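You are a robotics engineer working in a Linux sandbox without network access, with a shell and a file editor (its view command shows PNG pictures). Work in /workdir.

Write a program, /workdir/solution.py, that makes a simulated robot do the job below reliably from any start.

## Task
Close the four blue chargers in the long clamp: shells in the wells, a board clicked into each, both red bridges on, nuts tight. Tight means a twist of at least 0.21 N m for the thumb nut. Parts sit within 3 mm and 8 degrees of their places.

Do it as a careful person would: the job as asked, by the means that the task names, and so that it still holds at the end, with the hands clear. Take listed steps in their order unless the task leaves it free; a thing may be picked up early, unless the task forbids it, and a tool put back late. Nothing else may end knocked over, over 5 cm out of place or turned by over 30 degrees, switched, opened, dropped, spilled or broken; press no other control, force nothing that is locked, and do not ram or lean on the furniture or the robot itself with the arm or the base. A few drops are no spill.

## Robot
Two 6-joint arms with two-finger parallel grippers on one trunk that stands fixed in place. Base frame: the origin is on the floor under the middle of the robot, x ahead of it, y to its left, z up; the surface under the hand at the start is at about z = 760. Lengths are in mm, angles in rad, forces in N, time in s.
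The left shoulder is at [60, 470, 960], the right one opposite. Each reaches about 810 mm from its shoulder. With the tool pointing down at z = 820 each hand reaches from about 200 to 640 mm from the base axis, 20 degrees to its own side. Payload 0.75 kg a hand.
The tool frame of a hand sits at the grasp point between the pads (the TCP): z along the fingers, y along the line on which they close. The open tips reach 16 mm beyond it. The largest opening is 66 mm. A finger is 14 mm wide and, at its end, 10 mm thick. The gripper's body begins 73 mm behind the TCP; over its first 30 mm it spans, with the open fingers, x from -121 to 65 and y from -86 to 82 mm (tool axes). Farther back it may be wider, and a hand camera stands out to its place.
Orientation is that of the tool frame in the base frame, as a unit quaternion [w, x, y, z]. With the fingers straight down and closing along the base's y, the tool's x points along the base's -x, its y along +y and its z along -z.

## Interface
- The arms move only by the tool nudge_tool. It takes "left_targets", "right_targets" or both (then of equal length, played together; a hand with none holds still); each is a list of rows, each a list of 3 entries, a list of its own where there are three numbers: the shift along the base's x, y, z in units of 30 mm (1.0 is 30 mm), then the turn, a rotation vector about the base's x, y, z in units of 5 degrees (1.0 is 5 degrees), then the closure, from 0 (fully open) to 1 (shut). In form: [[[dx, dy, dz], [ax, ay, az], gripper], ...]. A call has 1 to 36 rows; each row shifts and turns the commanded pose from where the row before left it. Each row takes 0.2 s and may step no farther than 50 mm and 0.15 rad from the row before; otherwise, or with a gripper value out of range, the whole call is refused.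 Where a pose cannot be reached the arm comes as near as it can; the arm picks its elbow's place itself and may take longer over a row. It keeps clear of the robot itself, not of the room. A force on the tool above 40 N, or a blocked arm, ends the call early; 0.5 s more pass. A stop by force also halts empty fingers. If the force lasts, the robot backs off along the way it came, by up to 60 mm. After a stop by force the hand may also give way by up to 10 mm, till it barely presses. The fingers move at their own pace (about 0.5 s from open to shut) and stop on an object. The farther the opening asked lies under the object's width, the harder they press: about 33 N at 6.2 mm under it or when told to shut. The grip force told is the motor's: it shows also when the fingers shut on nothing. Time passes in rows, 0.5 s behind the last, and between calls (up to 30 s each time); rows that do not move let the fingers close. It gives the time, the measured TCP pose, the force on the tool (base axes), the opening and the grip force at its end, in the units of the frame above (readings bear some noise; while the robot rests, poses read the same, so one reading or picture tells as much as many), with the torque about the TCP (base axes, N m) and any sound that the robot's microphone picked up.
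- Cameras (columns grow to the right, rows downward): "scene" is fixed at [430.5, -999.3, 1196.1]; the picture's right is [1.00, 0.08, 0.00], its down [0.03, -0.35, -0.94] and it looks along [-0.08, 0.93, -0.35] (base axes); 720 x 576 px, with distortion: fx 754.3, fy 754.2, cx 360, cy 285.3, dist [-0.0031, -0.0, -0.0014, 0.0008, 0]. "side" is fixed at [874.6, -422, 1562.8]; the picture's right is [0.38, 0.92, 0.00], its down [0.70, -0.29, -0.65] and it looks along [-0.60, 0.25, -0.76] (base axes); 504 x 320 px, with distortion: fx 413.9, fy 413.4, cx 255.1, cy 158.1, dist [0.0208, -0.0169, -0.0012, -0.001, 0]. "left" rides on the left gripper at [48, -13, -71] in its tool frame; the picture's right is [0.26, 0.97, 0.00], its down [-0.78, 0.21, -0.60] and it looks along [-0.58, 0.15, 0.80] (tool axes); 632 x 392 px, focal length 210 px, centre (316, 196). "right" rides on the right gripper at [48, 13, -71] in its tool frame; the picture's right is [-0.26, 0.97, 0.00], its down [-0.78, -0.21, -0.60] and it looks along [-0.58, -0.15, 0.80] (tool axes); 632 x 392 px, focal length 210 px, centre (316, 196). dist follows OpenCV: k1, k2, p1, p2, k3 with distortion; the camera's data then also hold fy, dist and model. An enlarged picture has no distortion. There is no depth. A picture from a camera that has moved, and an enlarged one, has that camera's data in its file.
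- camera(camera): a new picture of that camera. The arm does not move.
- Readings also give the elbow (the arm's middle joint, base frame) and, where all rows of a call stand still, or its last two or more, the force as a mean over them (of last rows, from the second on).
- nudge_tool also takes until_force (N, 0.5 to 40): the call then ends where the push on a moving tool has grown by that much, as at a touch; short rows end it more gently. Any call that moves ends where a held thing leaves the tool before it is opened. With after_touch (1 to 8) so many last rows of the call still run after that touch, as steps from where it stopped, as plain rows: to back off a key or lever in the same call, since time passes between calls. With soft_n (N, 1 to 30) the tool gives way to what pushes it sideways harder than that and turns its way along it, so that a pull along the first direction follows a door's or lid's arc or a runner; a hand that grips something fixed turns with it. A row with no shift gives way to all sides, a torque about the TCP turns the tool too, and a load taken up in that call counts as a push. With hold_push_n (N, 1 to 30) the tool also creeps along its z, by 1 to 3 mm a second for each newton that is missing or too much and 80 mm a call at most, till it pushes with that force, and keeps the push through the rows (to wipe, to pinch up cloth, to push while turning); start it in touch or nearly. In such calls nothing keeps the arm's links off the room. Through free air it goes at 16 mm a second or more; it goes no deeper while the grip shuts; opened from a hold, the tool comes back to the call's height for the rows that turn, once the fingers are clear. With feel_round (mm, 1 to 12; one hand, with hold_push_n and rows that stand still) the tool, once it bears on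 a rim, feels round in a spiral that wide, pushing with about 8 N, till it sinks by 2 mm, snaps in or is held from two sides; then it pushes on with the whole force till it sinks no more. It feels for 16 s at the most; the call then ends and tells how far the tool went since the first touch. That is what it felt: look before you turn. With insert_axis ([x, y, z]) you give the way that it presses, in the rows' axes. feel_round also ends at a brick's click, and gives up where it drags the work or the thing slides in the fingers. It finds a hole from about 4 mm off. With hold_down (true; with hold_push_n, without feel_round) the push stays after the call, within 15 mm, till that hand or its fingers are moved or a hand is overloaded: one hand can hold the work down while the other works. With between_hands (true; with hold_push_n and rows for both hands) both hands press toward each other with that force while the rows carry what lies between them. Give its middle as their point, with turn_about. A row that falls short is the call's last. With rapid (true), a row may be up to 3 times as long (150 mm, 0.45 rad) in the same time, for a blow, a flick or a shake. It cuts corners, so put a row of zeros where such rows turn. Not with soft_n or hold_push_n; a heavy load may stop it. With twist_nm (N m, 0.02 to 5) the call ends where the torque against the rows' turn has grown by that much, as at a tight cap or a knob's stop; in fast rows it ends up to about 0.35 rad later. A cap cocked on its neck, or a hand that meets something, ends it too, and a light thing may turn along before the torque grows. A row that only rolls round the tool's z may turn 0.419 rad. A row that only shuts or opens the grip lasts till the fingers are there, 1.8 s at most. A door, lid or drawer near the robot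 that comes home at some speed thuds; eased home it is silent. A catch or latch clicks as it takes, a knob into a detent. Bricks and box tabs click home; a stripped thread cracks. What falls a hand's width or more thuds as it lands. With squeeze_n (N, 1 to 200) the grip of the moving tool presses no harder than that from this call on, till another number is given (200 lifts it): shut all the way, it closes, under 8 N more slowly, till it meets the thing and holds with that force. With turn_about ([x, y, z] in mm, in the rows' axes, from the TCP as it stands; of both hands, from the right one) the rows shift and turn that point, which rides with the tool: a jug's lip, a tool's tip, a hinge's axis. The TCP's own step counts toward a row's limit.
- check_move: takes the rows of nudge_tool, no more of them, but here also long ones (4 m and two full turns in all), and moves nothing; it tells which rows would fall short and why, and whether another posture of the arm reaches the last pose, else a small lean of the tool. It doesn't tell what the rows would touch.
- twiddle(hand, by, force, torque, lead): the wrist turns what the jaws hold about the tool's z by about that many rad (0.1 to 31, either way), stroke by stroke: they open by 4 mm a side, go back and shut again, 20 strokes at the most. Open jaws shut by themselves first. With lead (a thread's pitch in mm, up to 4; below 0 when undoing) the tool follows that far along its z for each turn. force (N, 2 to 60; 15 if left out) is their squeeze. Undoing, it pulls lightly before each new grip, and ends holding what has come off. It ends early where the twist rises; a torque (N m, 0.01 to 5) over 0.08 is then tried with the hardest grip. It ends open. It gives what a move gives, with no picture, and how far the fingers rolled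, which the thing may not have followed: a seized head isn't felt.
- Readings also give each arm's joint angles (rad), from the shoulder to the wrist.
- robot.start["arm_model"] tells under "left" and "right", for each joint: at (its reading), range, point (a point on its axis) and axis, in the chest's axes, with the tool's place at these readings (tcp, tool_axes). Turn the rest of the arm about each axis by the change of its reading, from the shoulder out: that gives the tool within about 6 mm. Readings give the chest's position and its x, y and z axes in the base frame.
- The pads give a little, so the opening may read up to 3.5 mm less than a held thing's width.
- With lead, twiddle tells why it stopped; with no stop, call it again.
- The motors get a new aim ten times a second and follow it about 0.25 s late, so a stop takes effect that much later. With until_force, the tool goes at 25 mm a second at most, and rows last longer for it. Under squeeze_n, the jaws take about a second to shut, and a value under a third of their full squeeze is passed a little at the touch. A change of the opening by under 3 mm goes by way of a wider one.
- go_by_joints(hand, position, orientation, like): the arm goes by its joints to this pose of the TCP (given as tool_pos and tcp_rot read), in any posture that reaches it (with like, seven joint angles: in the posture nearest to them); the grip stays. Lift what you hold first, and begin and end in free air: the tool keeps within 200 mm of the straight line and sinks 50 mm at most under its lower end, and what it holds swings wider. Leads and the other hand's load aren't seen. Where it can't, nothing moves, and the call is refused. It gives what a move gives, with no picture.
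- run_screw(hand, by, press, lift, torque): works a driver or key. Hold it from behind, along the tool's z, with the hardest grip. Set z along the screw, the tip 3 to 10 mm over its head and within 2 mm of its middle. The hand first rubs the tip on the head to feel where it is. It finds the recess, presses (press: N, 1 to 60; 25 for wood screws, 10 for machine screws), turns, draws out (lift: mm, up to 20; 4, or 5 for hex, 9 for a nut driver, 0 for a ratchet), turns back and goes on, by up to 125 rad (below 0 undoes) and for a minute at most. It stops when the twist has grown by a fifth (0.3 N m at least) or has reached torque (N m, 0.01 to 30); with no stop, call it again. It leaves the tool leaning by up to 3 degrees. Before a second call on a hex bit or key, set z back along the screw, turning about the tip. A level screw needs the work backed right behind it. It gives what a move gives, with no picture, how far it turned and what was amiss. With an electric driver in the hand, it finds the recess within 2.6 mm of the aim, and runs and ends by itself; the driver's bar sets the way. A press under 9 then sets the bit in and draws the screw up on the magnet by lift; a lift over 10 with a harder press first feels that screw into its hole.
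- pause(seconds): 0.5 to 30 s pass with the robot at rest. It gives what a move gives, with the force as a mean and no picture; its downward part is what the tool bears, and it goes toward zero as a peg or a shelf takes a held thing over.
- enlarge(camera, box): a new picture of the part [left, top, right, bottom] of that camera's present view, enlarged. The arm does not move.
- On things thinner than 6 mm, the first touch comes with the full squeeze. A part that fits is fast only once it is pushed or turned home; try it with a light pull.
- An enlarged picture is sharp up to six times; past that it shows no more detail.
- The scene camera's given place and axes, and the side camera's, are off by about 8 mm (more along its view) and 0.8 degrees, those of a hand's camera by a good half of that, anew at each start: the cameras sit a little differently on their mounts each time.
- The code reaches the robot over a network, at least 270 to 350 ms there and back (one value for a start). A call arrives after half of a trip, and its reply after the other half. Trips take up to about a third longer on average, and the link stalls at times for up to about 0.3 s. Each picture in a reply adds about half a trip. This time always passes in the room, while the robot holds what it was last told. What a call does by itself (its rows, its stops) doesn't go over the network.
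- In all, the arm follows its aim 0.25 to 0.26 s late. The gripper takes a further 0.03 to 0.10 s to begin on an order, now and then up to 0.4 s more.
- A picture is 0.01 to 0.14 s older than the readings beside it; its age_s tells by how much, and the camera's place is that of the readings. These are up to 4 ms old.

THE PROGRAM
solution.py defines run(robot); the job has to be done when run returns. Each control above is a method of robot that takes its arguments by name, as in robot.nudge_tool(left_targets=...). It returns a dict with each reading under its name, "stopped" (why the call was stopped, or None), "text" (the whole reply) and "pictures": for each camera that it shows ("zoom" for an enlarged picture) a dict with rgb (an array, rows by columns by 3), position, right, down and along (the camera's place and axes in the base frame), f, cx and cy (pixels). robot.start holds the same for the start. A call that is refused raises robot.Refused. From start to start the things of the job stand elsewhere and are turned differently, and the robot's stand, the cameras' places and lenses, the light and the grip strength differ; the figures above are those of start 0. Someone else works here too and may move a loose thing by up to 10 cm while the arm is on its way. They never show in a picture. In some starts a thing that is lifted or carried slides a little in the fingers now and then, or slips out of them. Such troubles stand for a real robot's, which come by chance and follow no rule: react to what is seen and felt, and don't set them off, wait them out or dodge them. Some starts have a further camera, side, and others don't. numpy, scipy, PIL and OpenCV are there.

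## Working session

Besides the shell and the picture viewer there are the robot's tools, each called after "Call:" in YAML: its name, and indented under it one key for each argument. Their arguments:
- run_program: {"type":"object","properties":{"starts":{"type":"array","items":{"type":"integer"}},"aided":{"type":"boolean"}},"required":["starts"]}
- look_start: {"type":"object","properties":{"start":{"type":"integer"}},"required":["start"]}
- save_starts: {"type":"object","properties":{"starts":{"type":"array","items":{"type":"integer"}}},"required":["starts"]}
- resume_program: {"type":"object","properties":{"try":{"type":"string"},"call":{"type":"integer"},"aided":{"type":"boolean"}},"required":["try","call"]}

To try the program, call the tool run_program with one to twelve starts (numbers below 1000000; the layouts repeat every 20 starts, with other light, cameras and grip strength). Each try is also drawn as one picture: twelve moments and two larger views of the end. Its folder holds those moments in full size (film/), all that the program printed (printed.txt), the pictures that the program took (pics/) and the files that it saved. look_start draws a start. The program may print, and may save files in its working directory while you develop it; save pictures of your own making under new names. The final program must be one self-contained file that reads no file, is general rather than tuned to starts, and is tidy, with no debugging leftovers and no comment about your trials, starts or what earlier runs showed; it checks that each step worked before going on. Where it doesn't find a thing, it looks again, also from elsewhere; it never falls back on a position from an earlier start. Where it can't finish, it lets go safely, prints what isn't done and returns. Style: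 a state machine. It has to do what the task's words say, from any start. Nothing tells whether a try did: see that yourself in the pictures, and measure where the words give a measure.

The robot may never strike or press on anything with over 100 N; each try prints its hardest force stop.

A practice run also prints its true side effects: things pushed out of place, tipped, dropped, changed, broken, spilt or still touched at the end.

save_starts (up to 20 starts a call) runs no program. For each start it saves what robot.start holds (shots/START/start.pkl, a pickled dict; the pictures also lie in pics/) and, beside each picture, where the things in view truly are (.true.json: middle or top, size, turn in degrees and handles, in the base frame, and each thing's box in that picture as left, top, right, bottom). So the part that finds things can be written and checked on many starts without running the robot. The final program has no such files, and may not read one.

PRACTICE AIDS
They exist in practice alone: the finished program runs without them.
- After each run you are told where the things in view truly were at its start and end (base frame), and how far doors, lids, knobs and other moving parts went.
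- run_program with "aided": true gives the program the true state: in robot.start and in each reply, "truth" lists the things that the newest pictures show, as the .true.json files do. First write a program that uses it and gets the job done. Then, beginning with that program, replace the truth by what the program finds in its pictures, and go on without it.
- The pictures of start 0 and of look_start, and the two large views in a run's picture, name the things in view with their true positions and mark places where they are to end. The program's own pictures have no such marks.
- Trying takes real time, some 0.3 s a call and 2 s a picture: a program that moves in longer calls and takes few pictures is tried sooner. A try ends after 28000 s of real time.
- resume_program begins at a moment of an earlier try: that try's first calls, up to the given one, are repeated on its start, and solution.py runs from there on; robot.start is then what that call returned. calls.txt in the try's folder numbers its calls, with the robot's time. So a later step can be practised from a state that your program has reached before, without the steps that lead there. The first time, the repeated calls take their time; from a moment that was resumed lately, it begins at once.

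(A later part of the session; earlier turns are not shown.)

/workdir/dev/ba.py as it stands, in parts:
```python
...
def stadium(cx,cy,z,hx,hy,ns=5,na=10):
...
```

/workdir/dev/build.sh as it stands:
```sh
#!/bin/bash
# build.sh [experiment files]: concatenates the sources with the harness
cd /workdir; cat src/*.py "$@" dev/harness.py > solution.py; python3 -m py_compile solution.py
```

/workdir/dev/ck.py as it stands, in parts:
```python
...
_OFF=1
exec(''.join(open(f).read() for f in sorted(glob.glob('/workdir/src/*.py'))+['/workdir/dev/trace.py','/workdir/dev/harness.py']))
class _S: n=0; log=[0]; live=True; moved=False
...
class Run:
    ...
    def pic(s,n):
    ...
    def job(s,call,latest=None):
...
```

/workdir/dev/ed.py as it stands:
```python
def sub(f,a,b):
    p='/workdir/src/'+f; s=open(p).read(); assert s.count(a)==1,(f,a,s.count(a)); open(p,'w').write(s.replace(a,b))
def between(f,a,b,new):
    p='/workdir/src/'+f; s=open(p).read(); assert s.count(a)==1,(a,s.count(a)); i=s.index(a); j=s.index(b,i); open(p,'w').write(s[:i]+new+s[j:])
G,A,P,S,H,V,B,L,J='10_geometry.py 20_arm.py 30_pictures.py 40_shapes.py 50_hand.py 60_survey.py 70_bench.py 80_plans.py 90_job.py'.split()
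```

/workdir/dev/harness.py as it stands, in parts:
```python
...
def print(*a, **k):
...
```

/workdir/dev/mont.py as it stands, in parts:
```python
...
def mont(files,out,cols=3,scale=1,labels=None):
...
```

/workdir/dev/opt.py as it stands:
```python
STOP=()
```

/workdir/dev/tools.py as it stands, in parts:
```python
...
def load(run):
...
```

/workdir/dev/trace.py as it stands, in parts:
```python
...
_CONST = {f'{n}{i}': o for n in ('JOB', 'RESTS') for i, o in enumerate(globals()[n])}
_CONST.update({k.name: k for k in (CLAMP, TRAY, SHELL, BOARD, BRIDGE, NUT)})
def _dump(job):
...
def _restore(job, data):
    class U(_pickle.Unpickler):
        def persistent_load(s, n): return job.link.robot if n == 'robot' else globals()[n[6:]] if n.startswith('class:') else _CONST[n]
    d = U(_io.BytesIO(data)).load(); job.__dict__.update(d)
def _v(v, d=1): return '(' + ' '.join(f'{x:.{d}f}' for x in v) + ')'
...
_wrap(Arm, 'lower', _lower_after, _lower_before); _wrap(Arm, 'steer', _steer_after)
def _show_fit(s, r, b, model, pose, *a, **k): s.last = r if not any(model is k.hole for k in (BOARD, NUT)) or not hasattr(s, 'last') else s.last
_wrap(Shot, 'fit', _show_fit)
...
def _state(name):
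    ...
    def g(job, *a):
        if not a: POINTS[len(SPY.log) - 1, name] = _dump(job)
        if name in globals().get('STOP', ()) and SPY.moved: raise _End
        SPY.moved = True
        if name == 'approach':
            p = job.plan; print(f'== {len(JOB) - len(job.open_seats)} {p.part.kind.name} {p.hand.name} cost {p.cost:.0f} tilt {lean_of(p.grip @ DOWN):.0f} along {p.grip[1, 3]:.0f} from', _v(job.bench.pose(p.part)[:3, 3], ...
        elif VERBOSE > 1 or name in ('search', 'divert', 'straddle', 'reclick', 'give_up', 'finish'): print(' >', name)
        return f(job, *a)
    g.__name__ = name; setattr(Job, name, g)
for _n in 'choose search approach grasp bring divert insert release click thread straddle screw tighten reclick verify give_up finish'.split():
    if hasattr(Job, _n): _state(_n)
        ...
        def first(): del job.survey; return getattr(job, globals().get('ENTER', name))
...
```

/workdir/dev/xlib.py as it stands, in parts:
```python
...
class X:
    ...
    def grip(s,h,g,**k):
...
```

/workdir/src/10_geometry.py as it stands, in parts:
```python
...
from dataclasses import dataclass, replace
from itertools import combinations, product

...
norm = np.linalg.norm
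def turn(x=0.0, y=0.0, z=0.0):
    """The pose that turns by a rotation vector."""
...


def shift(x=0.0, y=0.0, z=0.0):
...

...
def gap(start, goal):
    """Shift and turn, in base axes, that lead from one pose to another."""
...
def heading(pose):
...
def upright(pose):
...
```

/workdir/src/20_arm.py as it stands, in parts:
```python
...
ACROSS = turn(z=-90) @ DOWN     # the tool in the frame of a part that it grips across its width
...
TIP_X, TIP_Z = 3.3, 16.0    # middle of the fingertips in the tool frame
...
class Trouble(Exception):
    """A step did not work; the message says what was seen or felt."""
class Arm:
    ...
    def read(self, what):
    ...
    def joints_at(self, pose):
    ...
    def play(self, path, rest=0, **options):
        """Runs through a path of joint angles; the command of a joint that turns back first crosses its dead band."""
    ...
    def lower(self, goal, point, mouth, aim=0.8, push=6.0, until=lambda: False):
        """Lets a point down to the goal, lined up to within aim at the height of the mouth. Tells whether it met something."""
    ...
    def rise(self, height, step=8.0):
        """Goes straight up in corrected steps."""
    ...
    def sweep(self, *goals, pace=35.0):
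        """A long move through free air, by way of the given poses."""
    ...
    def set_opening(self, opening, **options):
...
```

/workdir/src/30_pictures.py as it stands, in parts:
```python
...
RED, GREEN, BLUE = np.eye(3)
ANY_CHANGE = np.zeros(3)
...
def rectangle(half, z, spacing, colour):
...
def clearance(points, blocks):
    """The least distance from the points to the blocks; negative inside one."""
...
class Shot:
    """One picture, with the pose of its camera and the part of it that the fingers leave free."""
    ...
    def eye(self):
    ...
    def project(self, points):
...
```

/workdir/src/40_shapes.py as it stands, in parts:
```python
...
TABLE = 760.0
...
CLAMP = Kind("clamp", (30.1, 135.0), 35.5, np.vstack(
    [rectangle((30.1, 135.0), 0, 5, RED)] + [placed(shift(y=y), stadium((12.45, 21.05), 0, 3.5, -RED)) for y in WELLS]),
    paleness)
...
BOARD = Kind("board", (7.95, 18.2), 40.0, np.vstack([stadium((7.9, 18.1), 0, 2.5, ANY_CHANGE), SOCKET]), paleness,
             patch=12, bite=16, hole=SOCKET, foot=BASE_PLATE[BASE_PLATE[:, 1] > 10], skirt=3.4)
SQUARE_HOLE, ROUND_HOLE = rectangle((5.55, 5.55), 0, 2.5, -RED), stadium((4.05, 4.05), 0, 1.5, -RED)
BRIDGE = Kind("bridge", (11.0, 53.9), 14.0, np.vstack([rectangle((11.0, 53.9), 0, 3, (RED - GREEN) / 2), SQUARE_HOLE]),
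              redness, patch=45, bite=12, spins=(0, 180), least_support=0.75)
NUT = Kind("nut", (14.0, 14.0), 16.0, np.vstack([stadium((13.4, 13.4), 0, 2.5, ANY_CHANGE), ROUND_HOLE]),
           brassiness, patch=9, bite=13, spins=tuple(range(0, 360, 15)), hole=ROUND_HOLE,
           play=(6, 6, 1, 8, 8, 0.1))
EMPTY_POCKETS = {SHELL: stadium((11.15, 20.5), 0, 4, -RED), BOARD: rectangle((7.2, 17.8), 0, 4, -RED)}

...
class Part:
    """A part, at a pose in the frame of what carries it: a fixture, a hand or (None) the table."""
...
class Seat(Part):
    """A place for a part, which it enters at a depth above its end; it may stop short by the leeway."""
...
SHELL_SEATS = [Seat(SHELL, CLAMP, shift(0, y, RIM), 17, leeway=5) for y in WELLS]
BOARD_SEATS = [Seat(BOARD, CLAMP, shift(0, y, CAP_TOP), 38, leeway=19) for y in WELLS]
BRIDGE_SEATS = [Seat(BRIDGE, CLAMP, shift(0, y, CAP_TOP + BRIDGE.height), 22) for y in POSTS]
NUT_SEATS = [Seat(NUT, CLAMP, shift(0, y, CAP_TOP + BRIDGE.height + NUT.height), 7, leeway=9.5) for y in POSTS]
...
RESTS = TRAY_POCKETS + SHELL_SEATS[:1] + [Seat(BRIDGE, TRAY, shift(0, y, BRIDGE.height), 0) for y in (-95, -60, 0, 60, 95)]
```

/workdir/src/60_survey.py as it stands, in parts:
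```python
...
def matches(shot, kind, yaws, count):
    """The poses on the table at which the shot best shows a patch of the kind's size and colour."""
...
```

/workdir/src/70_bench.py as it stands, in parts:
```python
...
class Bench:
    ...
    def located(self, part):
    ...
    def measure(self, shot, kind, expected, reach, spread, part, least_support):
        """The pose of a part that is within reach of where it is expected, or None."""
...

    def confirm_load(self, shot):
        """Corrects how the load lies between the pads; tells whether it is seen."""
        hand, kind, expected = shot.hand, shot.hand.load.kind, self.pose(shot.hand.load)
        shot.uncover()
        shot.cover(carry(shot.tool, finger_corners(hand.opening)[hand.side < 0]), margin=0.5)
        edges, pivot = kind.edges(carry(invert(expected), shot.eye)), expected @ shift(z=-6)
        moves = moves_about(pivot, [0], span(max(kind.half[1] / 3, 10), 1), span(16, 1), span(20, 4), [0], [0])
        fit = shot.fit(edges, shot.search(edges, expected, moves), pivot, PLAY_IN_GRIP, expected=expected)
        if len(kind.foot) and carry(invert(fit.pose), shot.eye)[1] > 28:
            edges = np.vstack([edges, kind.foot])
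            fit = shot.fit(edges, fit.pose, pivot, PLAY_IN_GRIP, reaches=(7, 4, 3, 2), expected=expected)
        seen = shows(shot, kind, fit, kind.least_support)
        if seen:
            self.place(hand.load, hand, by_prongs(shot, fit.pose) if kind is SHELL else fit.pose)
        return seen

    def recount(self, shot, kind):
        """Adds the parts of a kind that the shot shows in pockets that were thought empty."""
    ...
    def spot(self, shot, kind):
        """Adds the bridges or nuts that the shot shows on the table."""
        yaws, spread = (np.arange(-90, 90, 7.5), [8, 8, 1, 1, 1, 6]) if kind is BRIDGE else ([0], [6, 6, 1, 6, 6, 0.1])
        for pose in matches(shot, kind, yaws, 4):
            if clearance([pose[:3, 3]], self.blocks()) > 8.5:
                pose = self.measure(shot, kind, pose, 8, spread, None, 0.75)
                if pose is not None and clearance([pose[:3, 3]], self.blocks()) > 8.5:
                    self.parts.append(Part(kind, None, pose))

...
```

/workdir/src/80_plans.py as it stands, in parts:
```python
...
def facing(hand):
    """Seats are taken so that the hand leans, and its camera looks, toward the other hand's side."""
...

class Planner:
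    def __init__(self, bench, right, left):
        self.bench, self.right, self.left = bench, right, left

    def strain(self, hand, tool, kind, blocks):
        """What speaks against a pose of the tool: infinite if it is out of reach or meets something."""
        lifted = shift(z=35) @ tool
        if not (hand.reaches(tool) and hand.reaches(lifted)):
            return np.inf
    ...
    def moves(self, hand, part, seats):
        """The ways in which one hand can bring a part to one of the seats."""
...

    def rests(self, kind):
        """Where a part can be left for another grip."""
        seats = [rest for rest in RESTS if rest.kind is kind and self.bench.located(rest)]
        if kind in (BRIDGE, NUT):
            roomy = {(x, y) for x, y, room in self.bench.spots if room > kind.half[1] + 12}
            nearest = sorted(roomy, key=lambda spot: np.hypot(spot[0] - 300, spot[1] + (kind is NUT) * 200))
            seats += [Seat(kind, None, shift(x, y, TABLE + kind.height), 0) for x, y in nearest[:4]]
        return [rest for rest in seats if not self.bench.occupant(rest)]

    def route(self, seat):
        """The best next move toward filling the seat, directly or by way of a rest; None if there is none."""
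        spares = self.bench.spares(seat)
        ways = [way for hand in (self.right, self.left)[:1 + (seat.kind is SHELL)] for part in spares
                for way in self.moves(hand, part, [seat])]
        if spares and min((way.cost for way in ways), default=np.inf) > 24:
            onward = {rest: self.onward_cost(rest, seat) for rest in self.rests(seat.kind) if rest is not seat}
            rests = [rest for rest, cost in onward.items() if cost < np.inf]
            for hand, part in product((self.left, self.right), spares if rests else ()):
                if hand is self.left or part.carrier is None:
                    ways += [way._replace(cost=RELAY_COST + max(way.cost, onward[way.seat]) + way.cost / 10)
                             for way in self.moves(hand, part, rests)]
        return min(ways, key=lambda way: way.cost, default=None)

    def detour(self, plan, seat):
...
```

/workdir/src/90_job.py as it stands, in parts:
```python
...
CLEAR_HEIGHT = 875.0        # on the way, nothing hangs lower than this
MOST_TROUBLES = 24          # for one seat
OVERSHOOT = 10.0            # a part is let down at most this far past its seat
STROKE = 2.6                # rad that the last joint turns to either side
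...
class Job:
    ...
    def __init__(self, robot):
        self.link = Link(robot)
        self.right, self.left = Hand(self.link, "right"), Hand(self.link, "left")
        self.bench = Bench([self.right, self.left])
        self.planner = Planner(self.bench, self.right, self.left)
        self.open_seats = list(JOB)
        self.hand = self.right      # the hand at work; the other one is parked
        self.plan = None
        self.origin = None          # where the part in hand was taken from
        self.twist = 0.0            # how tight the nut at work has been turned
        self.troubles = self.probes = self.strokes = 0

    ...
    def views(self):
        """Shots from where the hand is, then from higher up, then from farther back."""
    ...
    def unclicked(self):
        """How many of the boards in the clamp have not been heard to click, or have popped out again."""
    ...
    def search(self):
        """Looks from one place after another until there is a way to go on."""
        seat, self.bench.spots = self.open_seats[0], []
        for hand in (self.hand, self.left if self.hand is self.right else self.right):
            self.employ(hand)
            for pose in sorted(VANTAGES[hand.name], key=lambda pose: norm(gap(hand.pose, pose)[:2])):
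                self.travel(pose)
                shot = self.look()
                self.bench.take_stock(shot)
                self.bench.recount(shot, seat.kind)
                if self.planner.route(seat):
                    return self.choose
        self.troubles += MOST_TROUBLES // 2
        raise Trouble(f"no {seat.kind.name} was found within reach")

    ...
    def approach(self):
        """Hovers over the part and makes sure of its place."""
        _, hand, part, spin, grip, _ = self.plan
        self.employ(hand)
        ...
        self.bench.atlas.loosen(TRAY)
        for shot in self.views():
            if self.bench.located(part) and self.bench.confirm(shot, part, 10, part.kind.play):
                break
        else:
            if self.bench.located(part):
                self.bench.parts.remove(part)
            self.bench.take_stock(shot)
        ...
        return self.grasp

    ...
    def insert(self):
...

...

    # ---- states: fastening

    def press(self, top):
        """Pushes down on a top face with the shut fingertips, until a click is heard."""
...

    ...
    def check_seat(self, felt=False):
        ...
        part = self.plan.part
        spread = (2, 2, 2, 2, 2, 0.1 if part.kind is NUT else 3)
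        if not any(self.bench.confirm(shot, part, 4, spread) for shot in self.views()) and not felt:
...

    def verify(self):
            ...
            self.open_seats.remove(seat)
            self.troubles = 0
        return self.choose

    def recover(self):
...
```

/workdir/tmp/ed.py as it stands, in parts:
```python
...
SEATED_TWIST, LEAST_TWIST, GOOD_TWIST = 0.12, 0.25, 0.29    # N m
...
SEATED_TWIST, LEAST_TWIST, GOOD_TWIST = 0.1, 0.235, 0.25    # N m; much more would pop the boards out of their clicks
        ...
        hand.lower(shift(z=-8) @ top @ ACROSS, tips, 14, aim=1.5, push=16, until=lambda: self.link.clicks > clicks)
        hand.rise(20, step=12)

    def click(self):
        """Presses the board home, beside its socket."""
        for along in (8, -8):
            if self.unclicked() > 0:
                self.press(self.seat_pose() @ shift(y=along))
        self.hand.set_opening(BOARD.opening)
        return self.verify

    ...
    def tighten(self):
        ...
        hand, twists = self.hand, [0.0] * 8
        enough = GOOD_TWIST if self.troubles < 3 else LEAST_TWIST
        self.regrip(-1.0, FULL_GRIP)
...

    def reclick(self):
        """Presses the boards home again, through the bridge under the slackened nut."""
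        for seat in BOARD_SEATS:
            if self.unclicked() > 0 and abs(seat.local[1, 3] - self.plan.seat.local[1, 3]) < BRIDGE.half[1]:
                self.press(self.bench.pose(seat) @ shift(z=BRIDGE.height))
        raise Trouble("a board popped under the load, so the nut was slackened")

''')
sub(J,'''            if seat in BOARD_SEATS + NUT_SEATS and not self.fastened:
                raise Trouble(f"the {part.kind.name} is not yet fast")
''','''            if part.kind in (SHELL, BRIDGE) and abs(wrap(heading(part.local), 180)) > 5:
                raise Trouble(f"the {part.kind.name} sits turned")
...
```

```bash
cd /workdir/dev; python3 - <<'E'
from ed import *
sub(S,'''EMPTY_POCKETS =''','''BOSS = np.vstack([stadium((9.0, 9.0), 0, 2, ANY_CHANGE), ROUND_HOLE])
UPTURNED_NUT = replace(NUT, name="upturned nut", hole=BOSS,
                       outline=np.vstack([stadium((13.6, 13.6), -4, 2.5, ANY_CHANGE), ROUND_HOLE]))
EDGEWISE_BRIDGE = replace(BRIDGE, name="edgewise bridge", half=(7.0, 53.9), height=22.0,
                          outline=rectangle((7.0, 53.9), 0, 3, (RED - GREEN) / 2))
FALLEN = {NUT: UPTURNED_NUT, BRIDGE: EDGEWISE_BRIDGE}       # how a part may land after it has slipped
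EMPTY_POCKETS =''')

sub(B,'''        """Adds the bridges or nuts that the shot shows on the table."""
        yaws, spread = (np.arange(-90, 90, 7.5), [8, 8, 1, 1, 1, 6]) if kind is BRIDGE else ([0], [6, 6, 1, 6, 6, 0.1])
        for pose in matches(shot, kind, yaws, 4):
            if clearance([pose[:3, 3]], self.blocks()) > 8.5:
                pose = self.measure(shot, kind, pose, 8, spread, None, 0.75)
''','''        """Adds the bridges or nuts that the shot shows on the table."""
        oblong = kind.half[0] < kind.half[1]
        yaws, spread = (np.arange(-90, 90, 7.5), [8, 8, 1, 1, 1, 6]) if oblong else ([0], [6, 6, 1, 6, 6, 0.1])
        for pose in matches(shot, kind, yaws, 4):
            if clearance([pose[:3, 3]], self.blocks()) > 8.5:
                pose = self.measure(shot, kind, pose, 8, spread, None, 0.75)
''')
sub(B,'''    def confirm_load(self, shot):''','''    def upturned(self, shot, nut):
        """Whether the shot shows a nut with its boss up."""
        return self.measure(shot, UPTURNED_NUT, self.pose(nut), 10, NUT.play, nut, 0.75) is not None

    def confirm_load(self, shot):''')

sub(L,'''class Planner:''','''def tipping(height, start, end):
    """The tool's way as it tips a part about a point at this height over the mat, from one lean to another."""
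    return [shift(z=height) @ turn(*lean) @ ACROSS @ shift(-TIP_X, 0, 5 - TIP_Z) for lean in np.linspace(start, end, 6)]


# A bridge falls flat once it is past its tipping point; a nut is first stood on its rim and then set on its boss.
RIGHTINGS = {EDGEWISE_BRIDGE: [tipping(17, (0, 0), (0, 42))],
             UPTURNED_NUT: [tipping(height, (30, 0), (-46, 0)) for height in (9, 14)]}


class Planner:''')
sub(L,'''    def route(self, seat):
        """The best next move toward filling the seat, directly or by way of a rest; None if there is none."""
''','''    def turning_places(self, hand, part):
        """Places on the bare mat where the hand has room to right a fallen part, with its wrist well bent throughout."""
        kind, blocks = part.kind, self.bench.blocks(part)
        for (x, y), yaw in product(self.bare_spots(kind, 300, -300 * hand.side)[:40:2], range(0, 360, 30)):
            place = shift(x, y, TABLE) @ turn(z=yaw)
            tools = [place @ facing(hand) @ tool for tool in RIGHTINGS[kind][0]]
            if all(hand.joints_at(tool)[4] > 0.4 and self.strain(hand, tool, kind, blocks) == 0 for tool in tools):
                yield Seat(kind, None, place @ shift(z=kind.height), 0)

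    def salvage(self, seat):
        """The best move that brings a fallen part to where it can be righted; None if there is none."""
        fallen = [part for part in self.bench.parts if part.kind is FALLEN.get(seat.kind)]
        ways = [way for hand, part in product((self.right, self.left), fallen)
                for place in islice(self.turning_places(hand, part), 3) for way in self.moves(hand, part, [place])]
        return min(ways, key=lambda way: way.cost, default=None)

    def route(self, seat):
        """The best next move toward filling the seat, directly or by way of a rest; None if there is none."""
''')
sub(L,'''                             for way in self.moves(hand, part, rests)]
        return min(ways, key=lambda way: way.cost, default=None)
''','''                             for way in self.moves(hand, part, rests)]
        return min(ways, key=lambda way: way.cost) if ways else self.salvage(seat)
''')
sub(L,'''    def rests(self, kind):
        """Where a part can be left for another grip."""
        seats = [rest for rest in RESTS if rest.kind is kind and self.bench.located(rest)]
        if kind in (BRIDGE, NUT):
            roomy = {(x, y) for x, y, room in self.bench.spots if room > kind.half[1] + 12}
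            nearest = sorted(roomy, key=lambda spot: np.hypot(spot[0] - 300, spot[1] + (kind is NUT) * 200))
''','''    def bare_spots(self, kind, *near):
        """The places on the mat with room for a part, the nearest first."""
        roomy = {(x, y) for x, y, room in self.bench.spots if room > kind.half[1] + 12}
        return sorted(roomy, key=lambda spot: norm(np.subtract(spot, near)))

    def rests(self, kind):
        """Where a part can be left for another grip."""
        seats = [rest for rest in RESTS if rest.kind is kind and self.bench.located(rest)]
        if kind in (BRIDGE, NUT):
            nearest = self.bare_spots(kind, 300, -200 if kind is NUT else 0)
''')
sub(G,"import combinations, product","import combinations, islice, product")

sub(J,'''                self.bench.recount(shot, seat.kind)
''','''                self.bench.recount(shot, seat.kind)
                if seat.kind in FALLEN:
                    self.bench.spot(shot, FALLEN[seat.kind])
''')
sub(J,'''        for shot in self.views():
            if self.bench.located(part) and''','''        for shot in self.views():
            if part.kind is NUT and self.bench.upturned(shot, part):
                part.kind = UPTURNED_NUT
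                raise Trouble("the nut lies upside down")
            if self.bench.located(part) and''')
sub(J,'''    # ---- states: fastening
''','''    def turn_over(self):
        """Rights a fallen part: grips it, tips it in the air, sets it down and draws the fingers off it."""
        hand, part, lift = self.hand, self.plan.part, shift(z=20)
        place = shift(z=-part.kind.height) @ upright(self.bench.pose(part)) @ facing(hand)
        self.bench.parts.remove(part)
        for way in RIGHTINGS[part.kind]:
            way = [place @ tool for tool in way]
            hand.sweep(*[lift @ tool for tool in way[::-1] if gap(hand.pose, tool)[3:] @ gap(tool, way[0])[3:] >= 0])
            hand.lower(way[0], np.eye(4), 10, aim=1.2)
            hand.set_opening(0)
            hand.rise(12)
            hand.sweep(*[lift @ tool for tool in way[1:]])
            hand.lower(shift(z=-5) @ way[-1], np.eye(4), 15, aim=1.2, push=5)
            hand.set_opening(part.kind.opening)
            hand.sweep(hand.pose @ shift(z=-25))
        return self.search

    # ---- states: fastening
''')
sub(J,'''            self.troubles = 0
        return self.choose
''','''            self.troubles = self.pops = 0
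        return self.turn_over if part.kind in RIGHTINGS else self.choose
''')
sub(J,"0.1 if part.kind is NUT else 3)","min(part.kind.play[5], 3))")
sub(J,"self.troubles = self.probes = self.strokes = 0","self.troubles = self.pops = self.probes = self.strokes = self.silent_presses = 0")
sub(J,'''MOST_TROUBLES = 24          # for one seat
''','''MOST_TROUBLES, MOST_POPS = 24, 40       # for one seat
''')
sub(J,'''        hand.rise(20, step=12)

    def click(self):''','''        hand.rise(20, step=12)
        self.silent_presses = 0 if self.link.clicks > clicks else self.silent_presses + 1

    def count_unheard_clicks(self):
        """A board that is down and stays silent under press after press has clicked unheard."""
        if self.silent_presses >= 4:
            self.link.clicks += self.unclicked()

    def click(self):''')
sub(J,'''        for seat in BOARD_SEATS:
            if self.unclicked() > 0 and abs(seat.local[1, 3] - self.plan.seat.local[1, 3]) < BRIDGE.half[1]:
                self.press(self.bench.pose(seat) @ shift(z=BRIDGE.height))
        raise Trouble("a board popped under the load, so the nut was slackened")
''','''        for seat in BOARD_SEATS:
            if abs(seat.local[1, 3] - self.plan.seat.local[1, 3]) < BRIDGE.half[1]:
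                self.press(self.bench.pose(seat) @ shift(z=BRIDGE.height))
        self.count_unheard_clicks()
        self.hand.set_opening(NUT.opening)
        self.pops += 1
        print("A board popped under the load; the nut was slackened and the board pressed home again.")
        return self.straddle if self.pops <= MOST_POPS else self.give_up
''')
sub(J,"enough = GOOD_TWIST if self.troubles < 3 else LEAST_TWIST","enough = GOOD_TWIST if self.pops < 3 else LEAST_TWIST")
sub(J,'''            if self.unclicked() > 0:
                raise Trouble("a board is not clicked home")''','''            self.count_unheard_clicks()
            if self.unclicked() > 0:
                raise Trouble("a board is not clicked home")''')
E
cd ..; cat dev/harness.py; grep -n "silent_presses" src/*.py
```

```text
# ---- development harness
import pickle as _pickle, time as _time, os as _os
np.set_printoptions(precision=2, suppress=True, linewidth=200)
_OFF = globals().get('_OFF', 0)
class _End(BaseException): pass
class _Spy:
    """Logs every call; with REPLAY=(run folder, calls) first answers from that run's log."""
    def __init__(s, robot, replay):
        s._r = robot; s.Refused = robot.Refused; s.log = []; s.n = 0; s.old = []; s.start = robot.start
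        if replay:
            s.dir = '/workdir/runs/' + replay[0]; s.old = _pickle.load(open(s.dir + '/log.pkl', 'rb'))[:replay[1] + 1]
            s.start = s._fill(s.old[0][2])
        s.log.append(('start', {}, s._strip(s.start)))
    def _fill(s, r):
        return {**r, 'pictures': {c: {**p, 'rgb': cv2.imread(s.dir + '/' + p['file'])[:, :, ::-1]} for c, p in r['pictures'].items()}}
    def _strip(s, r):
        out = {k: v for k, v in r.items() if k != 'pictures'}; out['pictures'] = {}
        for c, p in r.get('pictures', {}).items():
            s.n += 1; f = f'p{s.n:03d}.png'
            if not _OFF: cv2.imwrite(f, np.ascontiguousarray(p['rgb'][:, :, ::-1]))
            out['pictures'][c] = {**{k: v for k, v in p.items() if k != 'rgb'}, 'file': f}
            p['file'] = f
        return out
    @property
    def live(s): return len(s.log) >= len(s.old)
    def __getattr__(s, name):
        def f(**k):
            if not s.live:
                was, k, r = s.old[len(s.log)]; assert was == name, (len(s.log), was, name); r = s._fill(r)
            elif _OFF: raise _End
            else: r = getattr(s._r, name)(**k)
            s.log.append((name, k, s._strip(r))); return r
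        return f
_print = print
def print(*a, **k):
    if _OFF: return _print(*a, **k)
    if not SPY.live: return
    with open('trace.txt', 'a') as f: _print(f'[{len(SPY.log) - 1}]', *a, file=f)
    if str(a[0]).startswith(('Not', 'Done')): _print(f'[{len(SPY.log) - 1}]', ' '.join(map(str, a))[:110])
_run = globals().get('run')
def run(robot):
    global SPY
    SPY = spy = _Spy(robot, globals().get('REPLAY')); t0 = _time.time()
    try: (globals().get('main') or _run)(spy)
    except _End: pass
    finally:
        if not _OFF: _pickle.dump(spy.log, open('log.pkl', 'wb'))
        _print('real time', round(_time.time() - t0), 'calls', len(spy.log) - 1, 'pics', spy.n)
src/90_job.py:37:        self.troubles = self.pops = self.probes = self.strokes = self.silent_presses = 0
src/90_job.py:261:        self.silent_presses = 0 if self.link.clicks > clicks else self.silent_presses + 1
src/90_job.py:265:        if self.silent_presses >= 4:
```

```bash
cd /workdir/dev; python3 - <<'E'
from ed import *
between(J,"    def turn_over(self):","    # ---- states: fastening",'''    def turn_over(self):
        """Rights a fallen part: grips it, tips it in the air, sets it down and draws the fingers off it."""
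        hand, part = self.hand, self.plan.part
        place = shift(z=-part.kind.height) @ upright(self.bench.pose(part)) @ facing(hand)
        self.bench.parts.remove(part)
        for way in RIGHTINGS[part.kind]:
            aloft = [shift(z=20) @ place @ tool for tool in way]
            hand.sweep(aloft[0])
            hand.lower(place @ way[0], np.eye(4), 10, aim=1.2)
            hand.set_opening(0)
            hand.rise(12)
            hand.sweep(*aloft[1:])
            hand.lower(shift(z=-5) @ place @ way[-1], np.eye(4), 15, aim=1.2, push=5)
            hand.set_opening(part.kind.opening)
            hand.sweep(hand.pose @ shift(z=-25), *aloft[::-1])
        raise Trouble(f"the {part.kind.name} had to be righted")

''')
between(J,"    def count_unheard_clicks(self):","    def click(self):",'''    def settle_clicks(self):
        """Mends the count for sounds that went unheard: a board that stays silent under press after press is home."""
        if self.unclicked() < 0 or self.silent_presses >= 4:
            self.link.clicks += self.unclicked()
            self.silent_presses = 0

''')
s=open(J).read().replace("count_unheard_clicks","settle_clicks"); open(J,'w').write(s)
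sub('/workdir/dev/trace.py',"BRIDGE, NUT)})","BRIDGE, NUT, UPTURNED_NUT, EDGEWISE_BRIDGE)})")
sub('/workdir/dev/trace.py',"job.__dict__.update(d)","job.__dict__.update(pops=0, silent_presses=0); job.__dict__.update(d)")
sub('/workdir/dev/trace.py',"'straddle', 'reclick', 'give_up'","'straddle', 'turn_over', 'reclick', 'give_up'")
sub('/workdir/dev/trace.py',"release click thread","release turn_over click thread")
sub('/workdir/dev/trace.py',"for k in (BOARD, NUT))","for k in (BOARD, NUT, UPTURNED_NUT))")
E
cd ..; sed -n '/def turn_over/,/def click/p' src/90_job.py
cat > tmp/a.py <<'E'
import sys,time; sys.path.insert(0,'/workdir/dev')
from ck import *
np.set_printoptions(precision=0,suppress=True,linewidth=200)
for d in sorted(glob.glob('runs/034*')+glob.glob('runs/031*')):
    r=Run(d[5:]); job=r.job(10); b=job.bench; out=[]
    b.parts=[p for p in b.parts if p.kind in (NUT,BRIDGE)]+[Part(s.kind,CLAMP,s.local) for s in SHELL_SEATS+BOARD_SEATS]
    t=time.time()
    for p in [p for p in b.parts if p.kind in (NUT,BRIDGE)]:
        k=p.kind; p.kind=FALLEN[k]; w=job.planner.salvage((NUT_SEATS if k is NUT else BRIDGE_SEATS)[0]); p.kind=k
        out.append(f'{k.name[0]}{p.local[:2,3]}'+(f'{w.hand.name[0]}{w.cost:.0f}{w.seat.local[:2,3]}{heading(w.seat.local):.0f}' if w else 'NONE'))
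    print(int(d[-3:])%20,*out,'%.1fs'%(time.time()-t))
E
python3 tmp/a.py | sort -n
```

```text
    def turn_over(self):
        """Rights a fallen part: grips it, tips it in the air, sets it down and draws the fingers off it."""
        hand, part = self.hand, self.plan.part
        place = shift(z=-part.kind.height) @ upright(self.bench.pose(part)) @ facing(hand)
        self.bench.parts.remove(part)
        for way in RIGHTINGS[part.kind]:
            aloft = [shift(z=20) @ place @ tool for tool in way]
            hand.sweep(aloft[0])
            hand.lower(place @ way[0], np.eye(4), 10, aim=1.2)
            hand.set_opening(0)
            hand.rise(12)
            hand.sweep(*aloft[1:])
            hand.lower(shift(z=-5) @ place @ way[-1], np.eye(4), 15, aim=1.2, push=5)
            hand.set_opening(part.kind.opening)
            hand.sweep(hand.pose @ shift(z=-25), *aloft[::-1])
        raise Trouble(f"the {part.kind.name} had to be righted")

    # ---- states: fastening

    def press(self, top):
        """Pushes down on a top face with the shut fingertips, until a click is heard."""
        hand, tips, clicks = self.hand, shift(TIP_X, 0, TIP_Z), self.link.clicks
        hand.closure = 1.0
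        self.travel(shift(z=18) @ top @ ACROSS @ invert(tips))
        hand.lower(shift(z=-8) @ top @ ACROSS, tips, 14, aim=1.5, push=16, until=lambda: self.link.clicks > clicks)
        hand.rise(20, step=12)
        self.silent_presses = 0 if self.link.clicks > clicks else self.silent_presses + 1

    def settle_clicks(self):
        """Mends the count for sounds that went unheard: a board that stays silent under press after press is home."""
        if self.unclicked() < 0 or self.silent_presses >= 4:
            self.link.clicks += self.unclicked()
            self.silent_presses = 0

    def click(self):
0 b[296. -18.]r0[ 330. -460.]120 n[ 380. -378.]r0[ 310. -300.]0 n[ 384. -281.]r0[ 310. -300.]0 b[ 529. -123.]r0[ 330. -460.]120 2.4s
1 b[243. 212.]NONE n[ 267. -112.]r0[ 270. -300.]30 n[241. -52.]r0[ 270. -300.]30 b[ 329. -283.]r0[ 290. -420.]0 3.9s
2 b[331. 138.]l0[310. 260.]90 b[346. -67.]r0[ 330. -300.]120 n[510. -75.]r4[ 310. -300.]0 n[ 375. -204.]r0[ 310. -300.]0 3.2s
3 b[ 341. -373.]r2[ 290. -280.]120 n[ 481. -137.]r0[ 290. -280.]180 b[355. 130.]NONE n[ 468. -237.]r0[ 290. -280.]180 4.9s
3 n[ 457. -239.]r0[ 270. -240.]-120 b[347. 131.]NONE b[ 355. -373.]r28[ 510. -320.]90 n[ 484. -134.]r0[ 270. -240.]-120 7.3s
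4 b[ 361. -178.]r0[ 310. -300.]90 b[318.  67.]l0[290. 300.]90 n[ 562. -117.]r9[ 310. -300.]0 n[ 379. -408.]r0[ 310. -300.]0 2.0s
5 b[269. 105.]l0[290. 320.]90 n[ 290. -128.]r0[ 290. -320.]0 b[ 276. -188.]r1[ 290. -340.]120 n[ 249. -260.]r0[ 290. -320.]0 n[ 308. -102.]r0[ 290. -320.]0 8.2s
5 b[292. 114.]r16[ 310. -320.]150 n[323. -97.]r0[ 290. -320.]0 n[ 250. -263.]r0[ 290. -320.]0 b[ 279. -192.]r1[ 310. -320.]150 5.2s
6 b[381. -11.]r0[ 370. -220.]90 b[388. 149.]l0[270. 440.]120 n[ 457. -258.]r12[ 310. -300.]0 n[ 399. -272.]r0[ 310. -300.]0 n[ 435. -297.]r0[ 310. -300.]0 n[ 374. -306.]r0[ 310. -300.]0 5.9s
7 b[ 336. -137.]r0[ 330. -300.]120 b[354.  48.]l0[310. 260.]90 n[ 368. -242.]r1[ 310. -300.]0 n[537. -52.]r22[ 310. -300.]0 n[ 392. -237.]r1[ 310. -300.]0 3.4s
7 b[357.  44.]l0[330. 220.]60 b[ 350. -141.]r0[ 330. -300.]120 n[ 388. -244.]r0[ 310. -300.]0 n[539. -53.]r21[ 310. -300.]0 2.5s
8 b[369. 197.]NONE n[ 324. -391.]r0[ 270. -420.]0 n[ 295. -227.]r0[ 270. -420.]30 b[ 503. -128.]r0[ 290. -480.]0 3.0s
9 b[317. 252.]l0[290. 140.]60 n[ 386. -236.]r6[ 310. -300.]0 n[296. -87.]r0[ 310. -300.]0 b[428. 338.]l1[290. 140.]60 n[288. -63.]r0[ 310. -300.]0 n[ 367. -207.]r0[ 310. -300.]0 8.3s
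10 b[282. 139.]l0[310. 260.]180 b[ 299. -164.]r0[ 310. -300.]120 n[ 507. -206.]r0[ 290. -320.]0 n[ 290. -384.]r0[ 290. -320.]0 3.5s
11 b[282. 122.]l0[270. 240.]60 n[593. 353.]l0[270. 300.]120 b[ 284. -134.]r0[ 290. -260.]120 n[ 478. -162.]r1[ 290. -280.]180 n[ 294. -335.]r0[ 290. -280.]180 5.4s
12 b[327. -10.]r0[ 330. -300.]90 b[ 336. -195.]r1[ 330. -300.]90 n[ 362. -405.]r0[ 310. -300.]-150 n[ 300. -390.]r0[ 310. -300.]180 3.0s
13 b[271. 139.]l0[410. 240.]120 b[271. -32.]l0[410. 240.]120 n[ 331. -246.]r0[ 290. -300.]0 n[ 468. -103.]r0[ 290. -300.]0 4.2s
14 b[349. 253.]l1[270. 180.]60 b[ 294. -274.]r1[ 290. -420.]120 n[ 308. -332.]r0[ 250. -340.]30 n[ 404. -116.]r0[ 290. -220.]0 4.0s
15 b[262.  81.]r6[ 310. -300.]120 b[365. 207.]NONE n[285. -66.]r0[ 290. -320.]0 n[ 309. -395.]r0[ 290. -320.]0 3.9s
16 b[ 318. -160.]r1[ 310. -320.]120 b[281. -54.]r0[ 310. -320.]120 n[ 273. -230.]r0[ 310. -300.]180 n[ 465. -269.]r1[ 310. -300.]180 3.9s
17 b[286.  16.]r0[ 290. -340.]120 b[ 304. -163.]r1[ 290. -340.]120 n[ 320. -257.]r0[ 290. -320.]0 n[480. -90.]r0[ 290. -320.]0 4.1s
18 b[277. 102.]r14[ 310. -260.]120 b[ 261. -125.]r2[ 310. -260.]120 n[ 262. -327.]r0[ 290. -260.]180 n[ 322. -155.]r0[ 290. -260.]180 3.5s
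19 b[292.   5.]r2[ 290. -420.]0 b[374. 339.]NONE n[ 329. -218.]r0[ 310. -300.]30 n[ 359. -353.]r0[ 310. -300.]30 3.7s
19 b[369. 340.]l1[270. 260.]60 b[291.   6.]l0[270. 260.]60 n[ 329. -218.]r0[ 310. -300.]30 n[ 359. -354.]r0[ 310. -300.]30 3.0sTraceback (most recent call last):
  File "<stdin>", line 27, in <module>
FileNotFoundError: [Errno 2] No such file or directory: '90_job.py'
```

```bash
cd /workdir; sed -i 's/count_unheard_clicks/settle_clicks/' src/90_job.py; python3 - <<'E'
p='dev/trace.py'; s=open(p).read()
for a,b in [("BRIDGE, NUT)})","BRIDGE, NUT, UPTURNED_NUT, EDGEWISE_BRIDGE)})"),("job.__dict__.update(d)","job.__dict__.update(pops=0, silent_presses=0); job.__dict__.update(d)"),("'straddle', 'reclick', 'give_up'","'straddle', 'turn_over', 'reclick', 'give_up'"),("release click thread","release turn_over click thread"),("for k in (BOARD, NUT))","for k in (BOARD, NUT, UPTURNED_NUT))")]:
    assert a in s,a; s=s.replace(a,b)
open(p,'w').write(s)
import pickle
print([k for k in pickle.load(open('runs/034_start184/points.pkl','rb')) if 900<k[0]<945])
E
echo "STOP=('screw',); RESUME=('034_start184',922,'choose')" > dev/opt.py; dev/build.sh dev/opt.py dev/trace.py; grep -n settle_clicks src/*.py
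```

```text
[(904, 'verify'), (905, 'choose'), (905, 'approach'), (908, 'grasp'), (920, 'bring'), (922, 'choose'), (922, 'search'), (929, 'choose'), (929, 'approach'), (931, 'grasp')]
src/90_job.py:263:    def settle_clicks(self):
src/90_job.py:347:        self.settle_clicks()
src/90_job.py:372:            self.settle_clicks()
```

Call:
resume_program:
  try: "034_start184"
  call: 922
  aided: true

```text
start 184: the program ran to its end; ended at 1714 s after 41 calls; force stops 0; side effects: none; picture: runs/037_start184/film.png
truly, at the start (base frame, mm): blue shell middle [472.0, 130.0, 793.0], turned -90.0 degrees; blue shell middle [472.0, 70.0, 793.0], turned -90.0 degrees; blue shell middle [472.0, 10.0, 793.0], turned -90.0 degrees; blue shell middle [472.0, -50.0, 793.0], turned -90.0 degrees; red bridge middle [317.0, 66.0, 767.0], turned -81.0 degrees; red bridge middle [349.0, -181.0, 767.0], turned -98.0 degrees; tested board middle [418.0, 130.0, 791.0], turned -90.0 degrees; tested board middle [418.0, 70.0, 791.0], turned -90.0 degrees; tested board middle [418.0, 10.0, 791.0], turned -90.0 degrees; tested board middle [418.0, -50.0, 791.0], turned -90.0 degrees; thumb nut middle [563.0, -124.0, 768.0], turned -166.0 degrees; thumb nut middle [375.0, -412.0, 768.0], turned 173.0 degrees; grey kit tray middle [445.0, 40.0, 774.0], turned -90.0 degrees; test button middle [594.0, 122.0, 787.0], slid to -0.0 (shut 0.0, open 3.0); tester power button middle [594.0, 75.0, 787.0], slid to -0.0 (shut 0.0, open 3.0); usb test plug middle [553.0, 25.0, 764.0], turned -90.0 degrees
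truly, at the end (base frame, mm): blue shell middle [460.0, -382.0, 792.0], turned -90.0 degrees; blue shell middle [461.0, -309.0, 792.0], turned -90.0 degrees; blue shell middle [460.0, -251.0, 792.0], turned -91.0 degrees; blue shell middle [460.0, -179.0, 792.0], turned -92.0 degrees; red bridge middle [460.0, -346.0, 832.0], turned -90.0 degrees; red bridge middle [460.0, -215.0, 831.0], turned -90.0 degrees; tested board middle [460.0, -382.0, 804.0], turned -88.0 degrees; tested board middle [461.0, -309.0, 804.0], turned -91.0 degrees; tested board middle [460.0, -251.0, 804.0], turned -90.0 degrees; tested board middle [460.0, -179.0, 804.0], turned -91.0 degrees; thumb nut middle [555.0, -107.0, 774.0], turned -168.0 degrees; thumb nut middle [460.0, -215.0, 847.0], turned 15.0 degrees; grey kit tray middle [445.0, 39.0, 774.0], turned -89.0 degrees
truly, parts that move: test button slides from 0 (shut) to 3 (open) mm: -0 at the start, -0 to -0 on the way, -0 at the end; tester power button slides from 0 (shut) to 3 (open) mm: -0 at the start, -0 to -0 on the way, -0 at the end
[963] Not done: 1 x nut.
real time 131 calls 963 pics 98
```

```bash
cd /workdir; cut -c1-200 runs/037_start184/trace.txt; python3 - <<'E'
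import pickle
log=pickle.load(open('/workdir/runs/037_start184/log.pkl','rb'))
for i in (921,922,923,924,926,928,930,940,960):
    r=log[i][2]; print(i,log[i][0],[(t['centre'],t['yaw'],t['tilt']) for t in r.get('truth',[]) if 'nut' in t['name']],list(r['pictures'].values()) and list(r['pictures'].values())[0]['file'])
E
```

```text
[922]  > search
[942] Trouble: no nut was found within reach.
[942]  > search
[961] Trouble: no nut was found within reach.
[961]  > give_up
[962]  > finish
[963] Not done: 1 x nut.
921 nudge_tool [([584.0, -160.0, 768.0], -120.0, 180), ([460.0, -215.0, 847.0], 16.0, 0)] []
922 nudge_tool [([584.0, -160.0, 768.0], -120.0, 180), ([460.0, -215.0, 847.0], 16.0, 0)] []
923 nudge_tool [([555.0, -107.0, 774.0], -168.0, 90), ([460.0, -215.0, 847.0], 15.0, 0)] []
924 nudge_tool [([555.0, -107.0, 774.0], -168.0, 90), ([460.0, -215.0, 847.0], 15.0, 0)] []
926 nudge_tool [([555.0, -107.0, 774.0], -168.0, 90), ([460.0, -215.0, 847.0], 15.0, 0)] []
928 nudge_tool [([555.0, -107.0, 774.0], -168.0, 90), ([460.0, -215.0, 847.0], 15.0, 0)] []
930 nudge_tool [([555.0, -107.0, 774.0], -168.0, 90), ([460.0, -215.0, 847.0], 15.0, 0)] []
940 camera [([555.0, -107.0, 774.0], -168.0, 90), ([460.0, -215.0, 847.0], 15.0, 0)] p088.png
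960 nudge_tool [([555.0, -107.0, 774.0], -168.0, 90), ([460.0, -215.0, 847.0], 15.0, 0)] []
```

```bash
cd /workdir; cat > tmp/a.py <<'E'
import sys; sys.path.insert(0,'/workdir/dev')
from ck import *
r=Run('037_start184'); ims=[]
for n in sorted(r.pics):
    if n<81: continue
    i,c=r.pics[n]; 
    if c!='right': continue
    p=r.pic(n); s=Shot(p); px=s.project([555,-107,774]); 
    if not(20<px[0]<612 and 20<px[1]<372): continue
    print(n,s.eye,px); im=cv2.getRectSubPix(np.ascontiguousarray(p['rgb'][:,:,::-1]),(110,110),(float(px[0]),float(px[1])))
    ims.append(cv2.resize(im,None,fx=4,fy=4,interpolation=cv2.INTER_CUBIC))
mont(ims[:6],'/workdir/tmp/m.png',3)
E
python3 tmp/a.py
```

```text
81 [ 436.  -150.4 1058.9] [449.88  23.94]
82 [ 449.8 -253.5 1140.4] [409.45 145.43]
83 [ 333.  -260.9 1169.6] [390.66 196.05]
94 [ 342.5 -256.2 1176.1] [392.86 191.14]
96 [ 455.  -252.4 1133.2] [410.49 145.14]
97 [ 426.4 -157.9 1065.4] [441.29  22.13]
```

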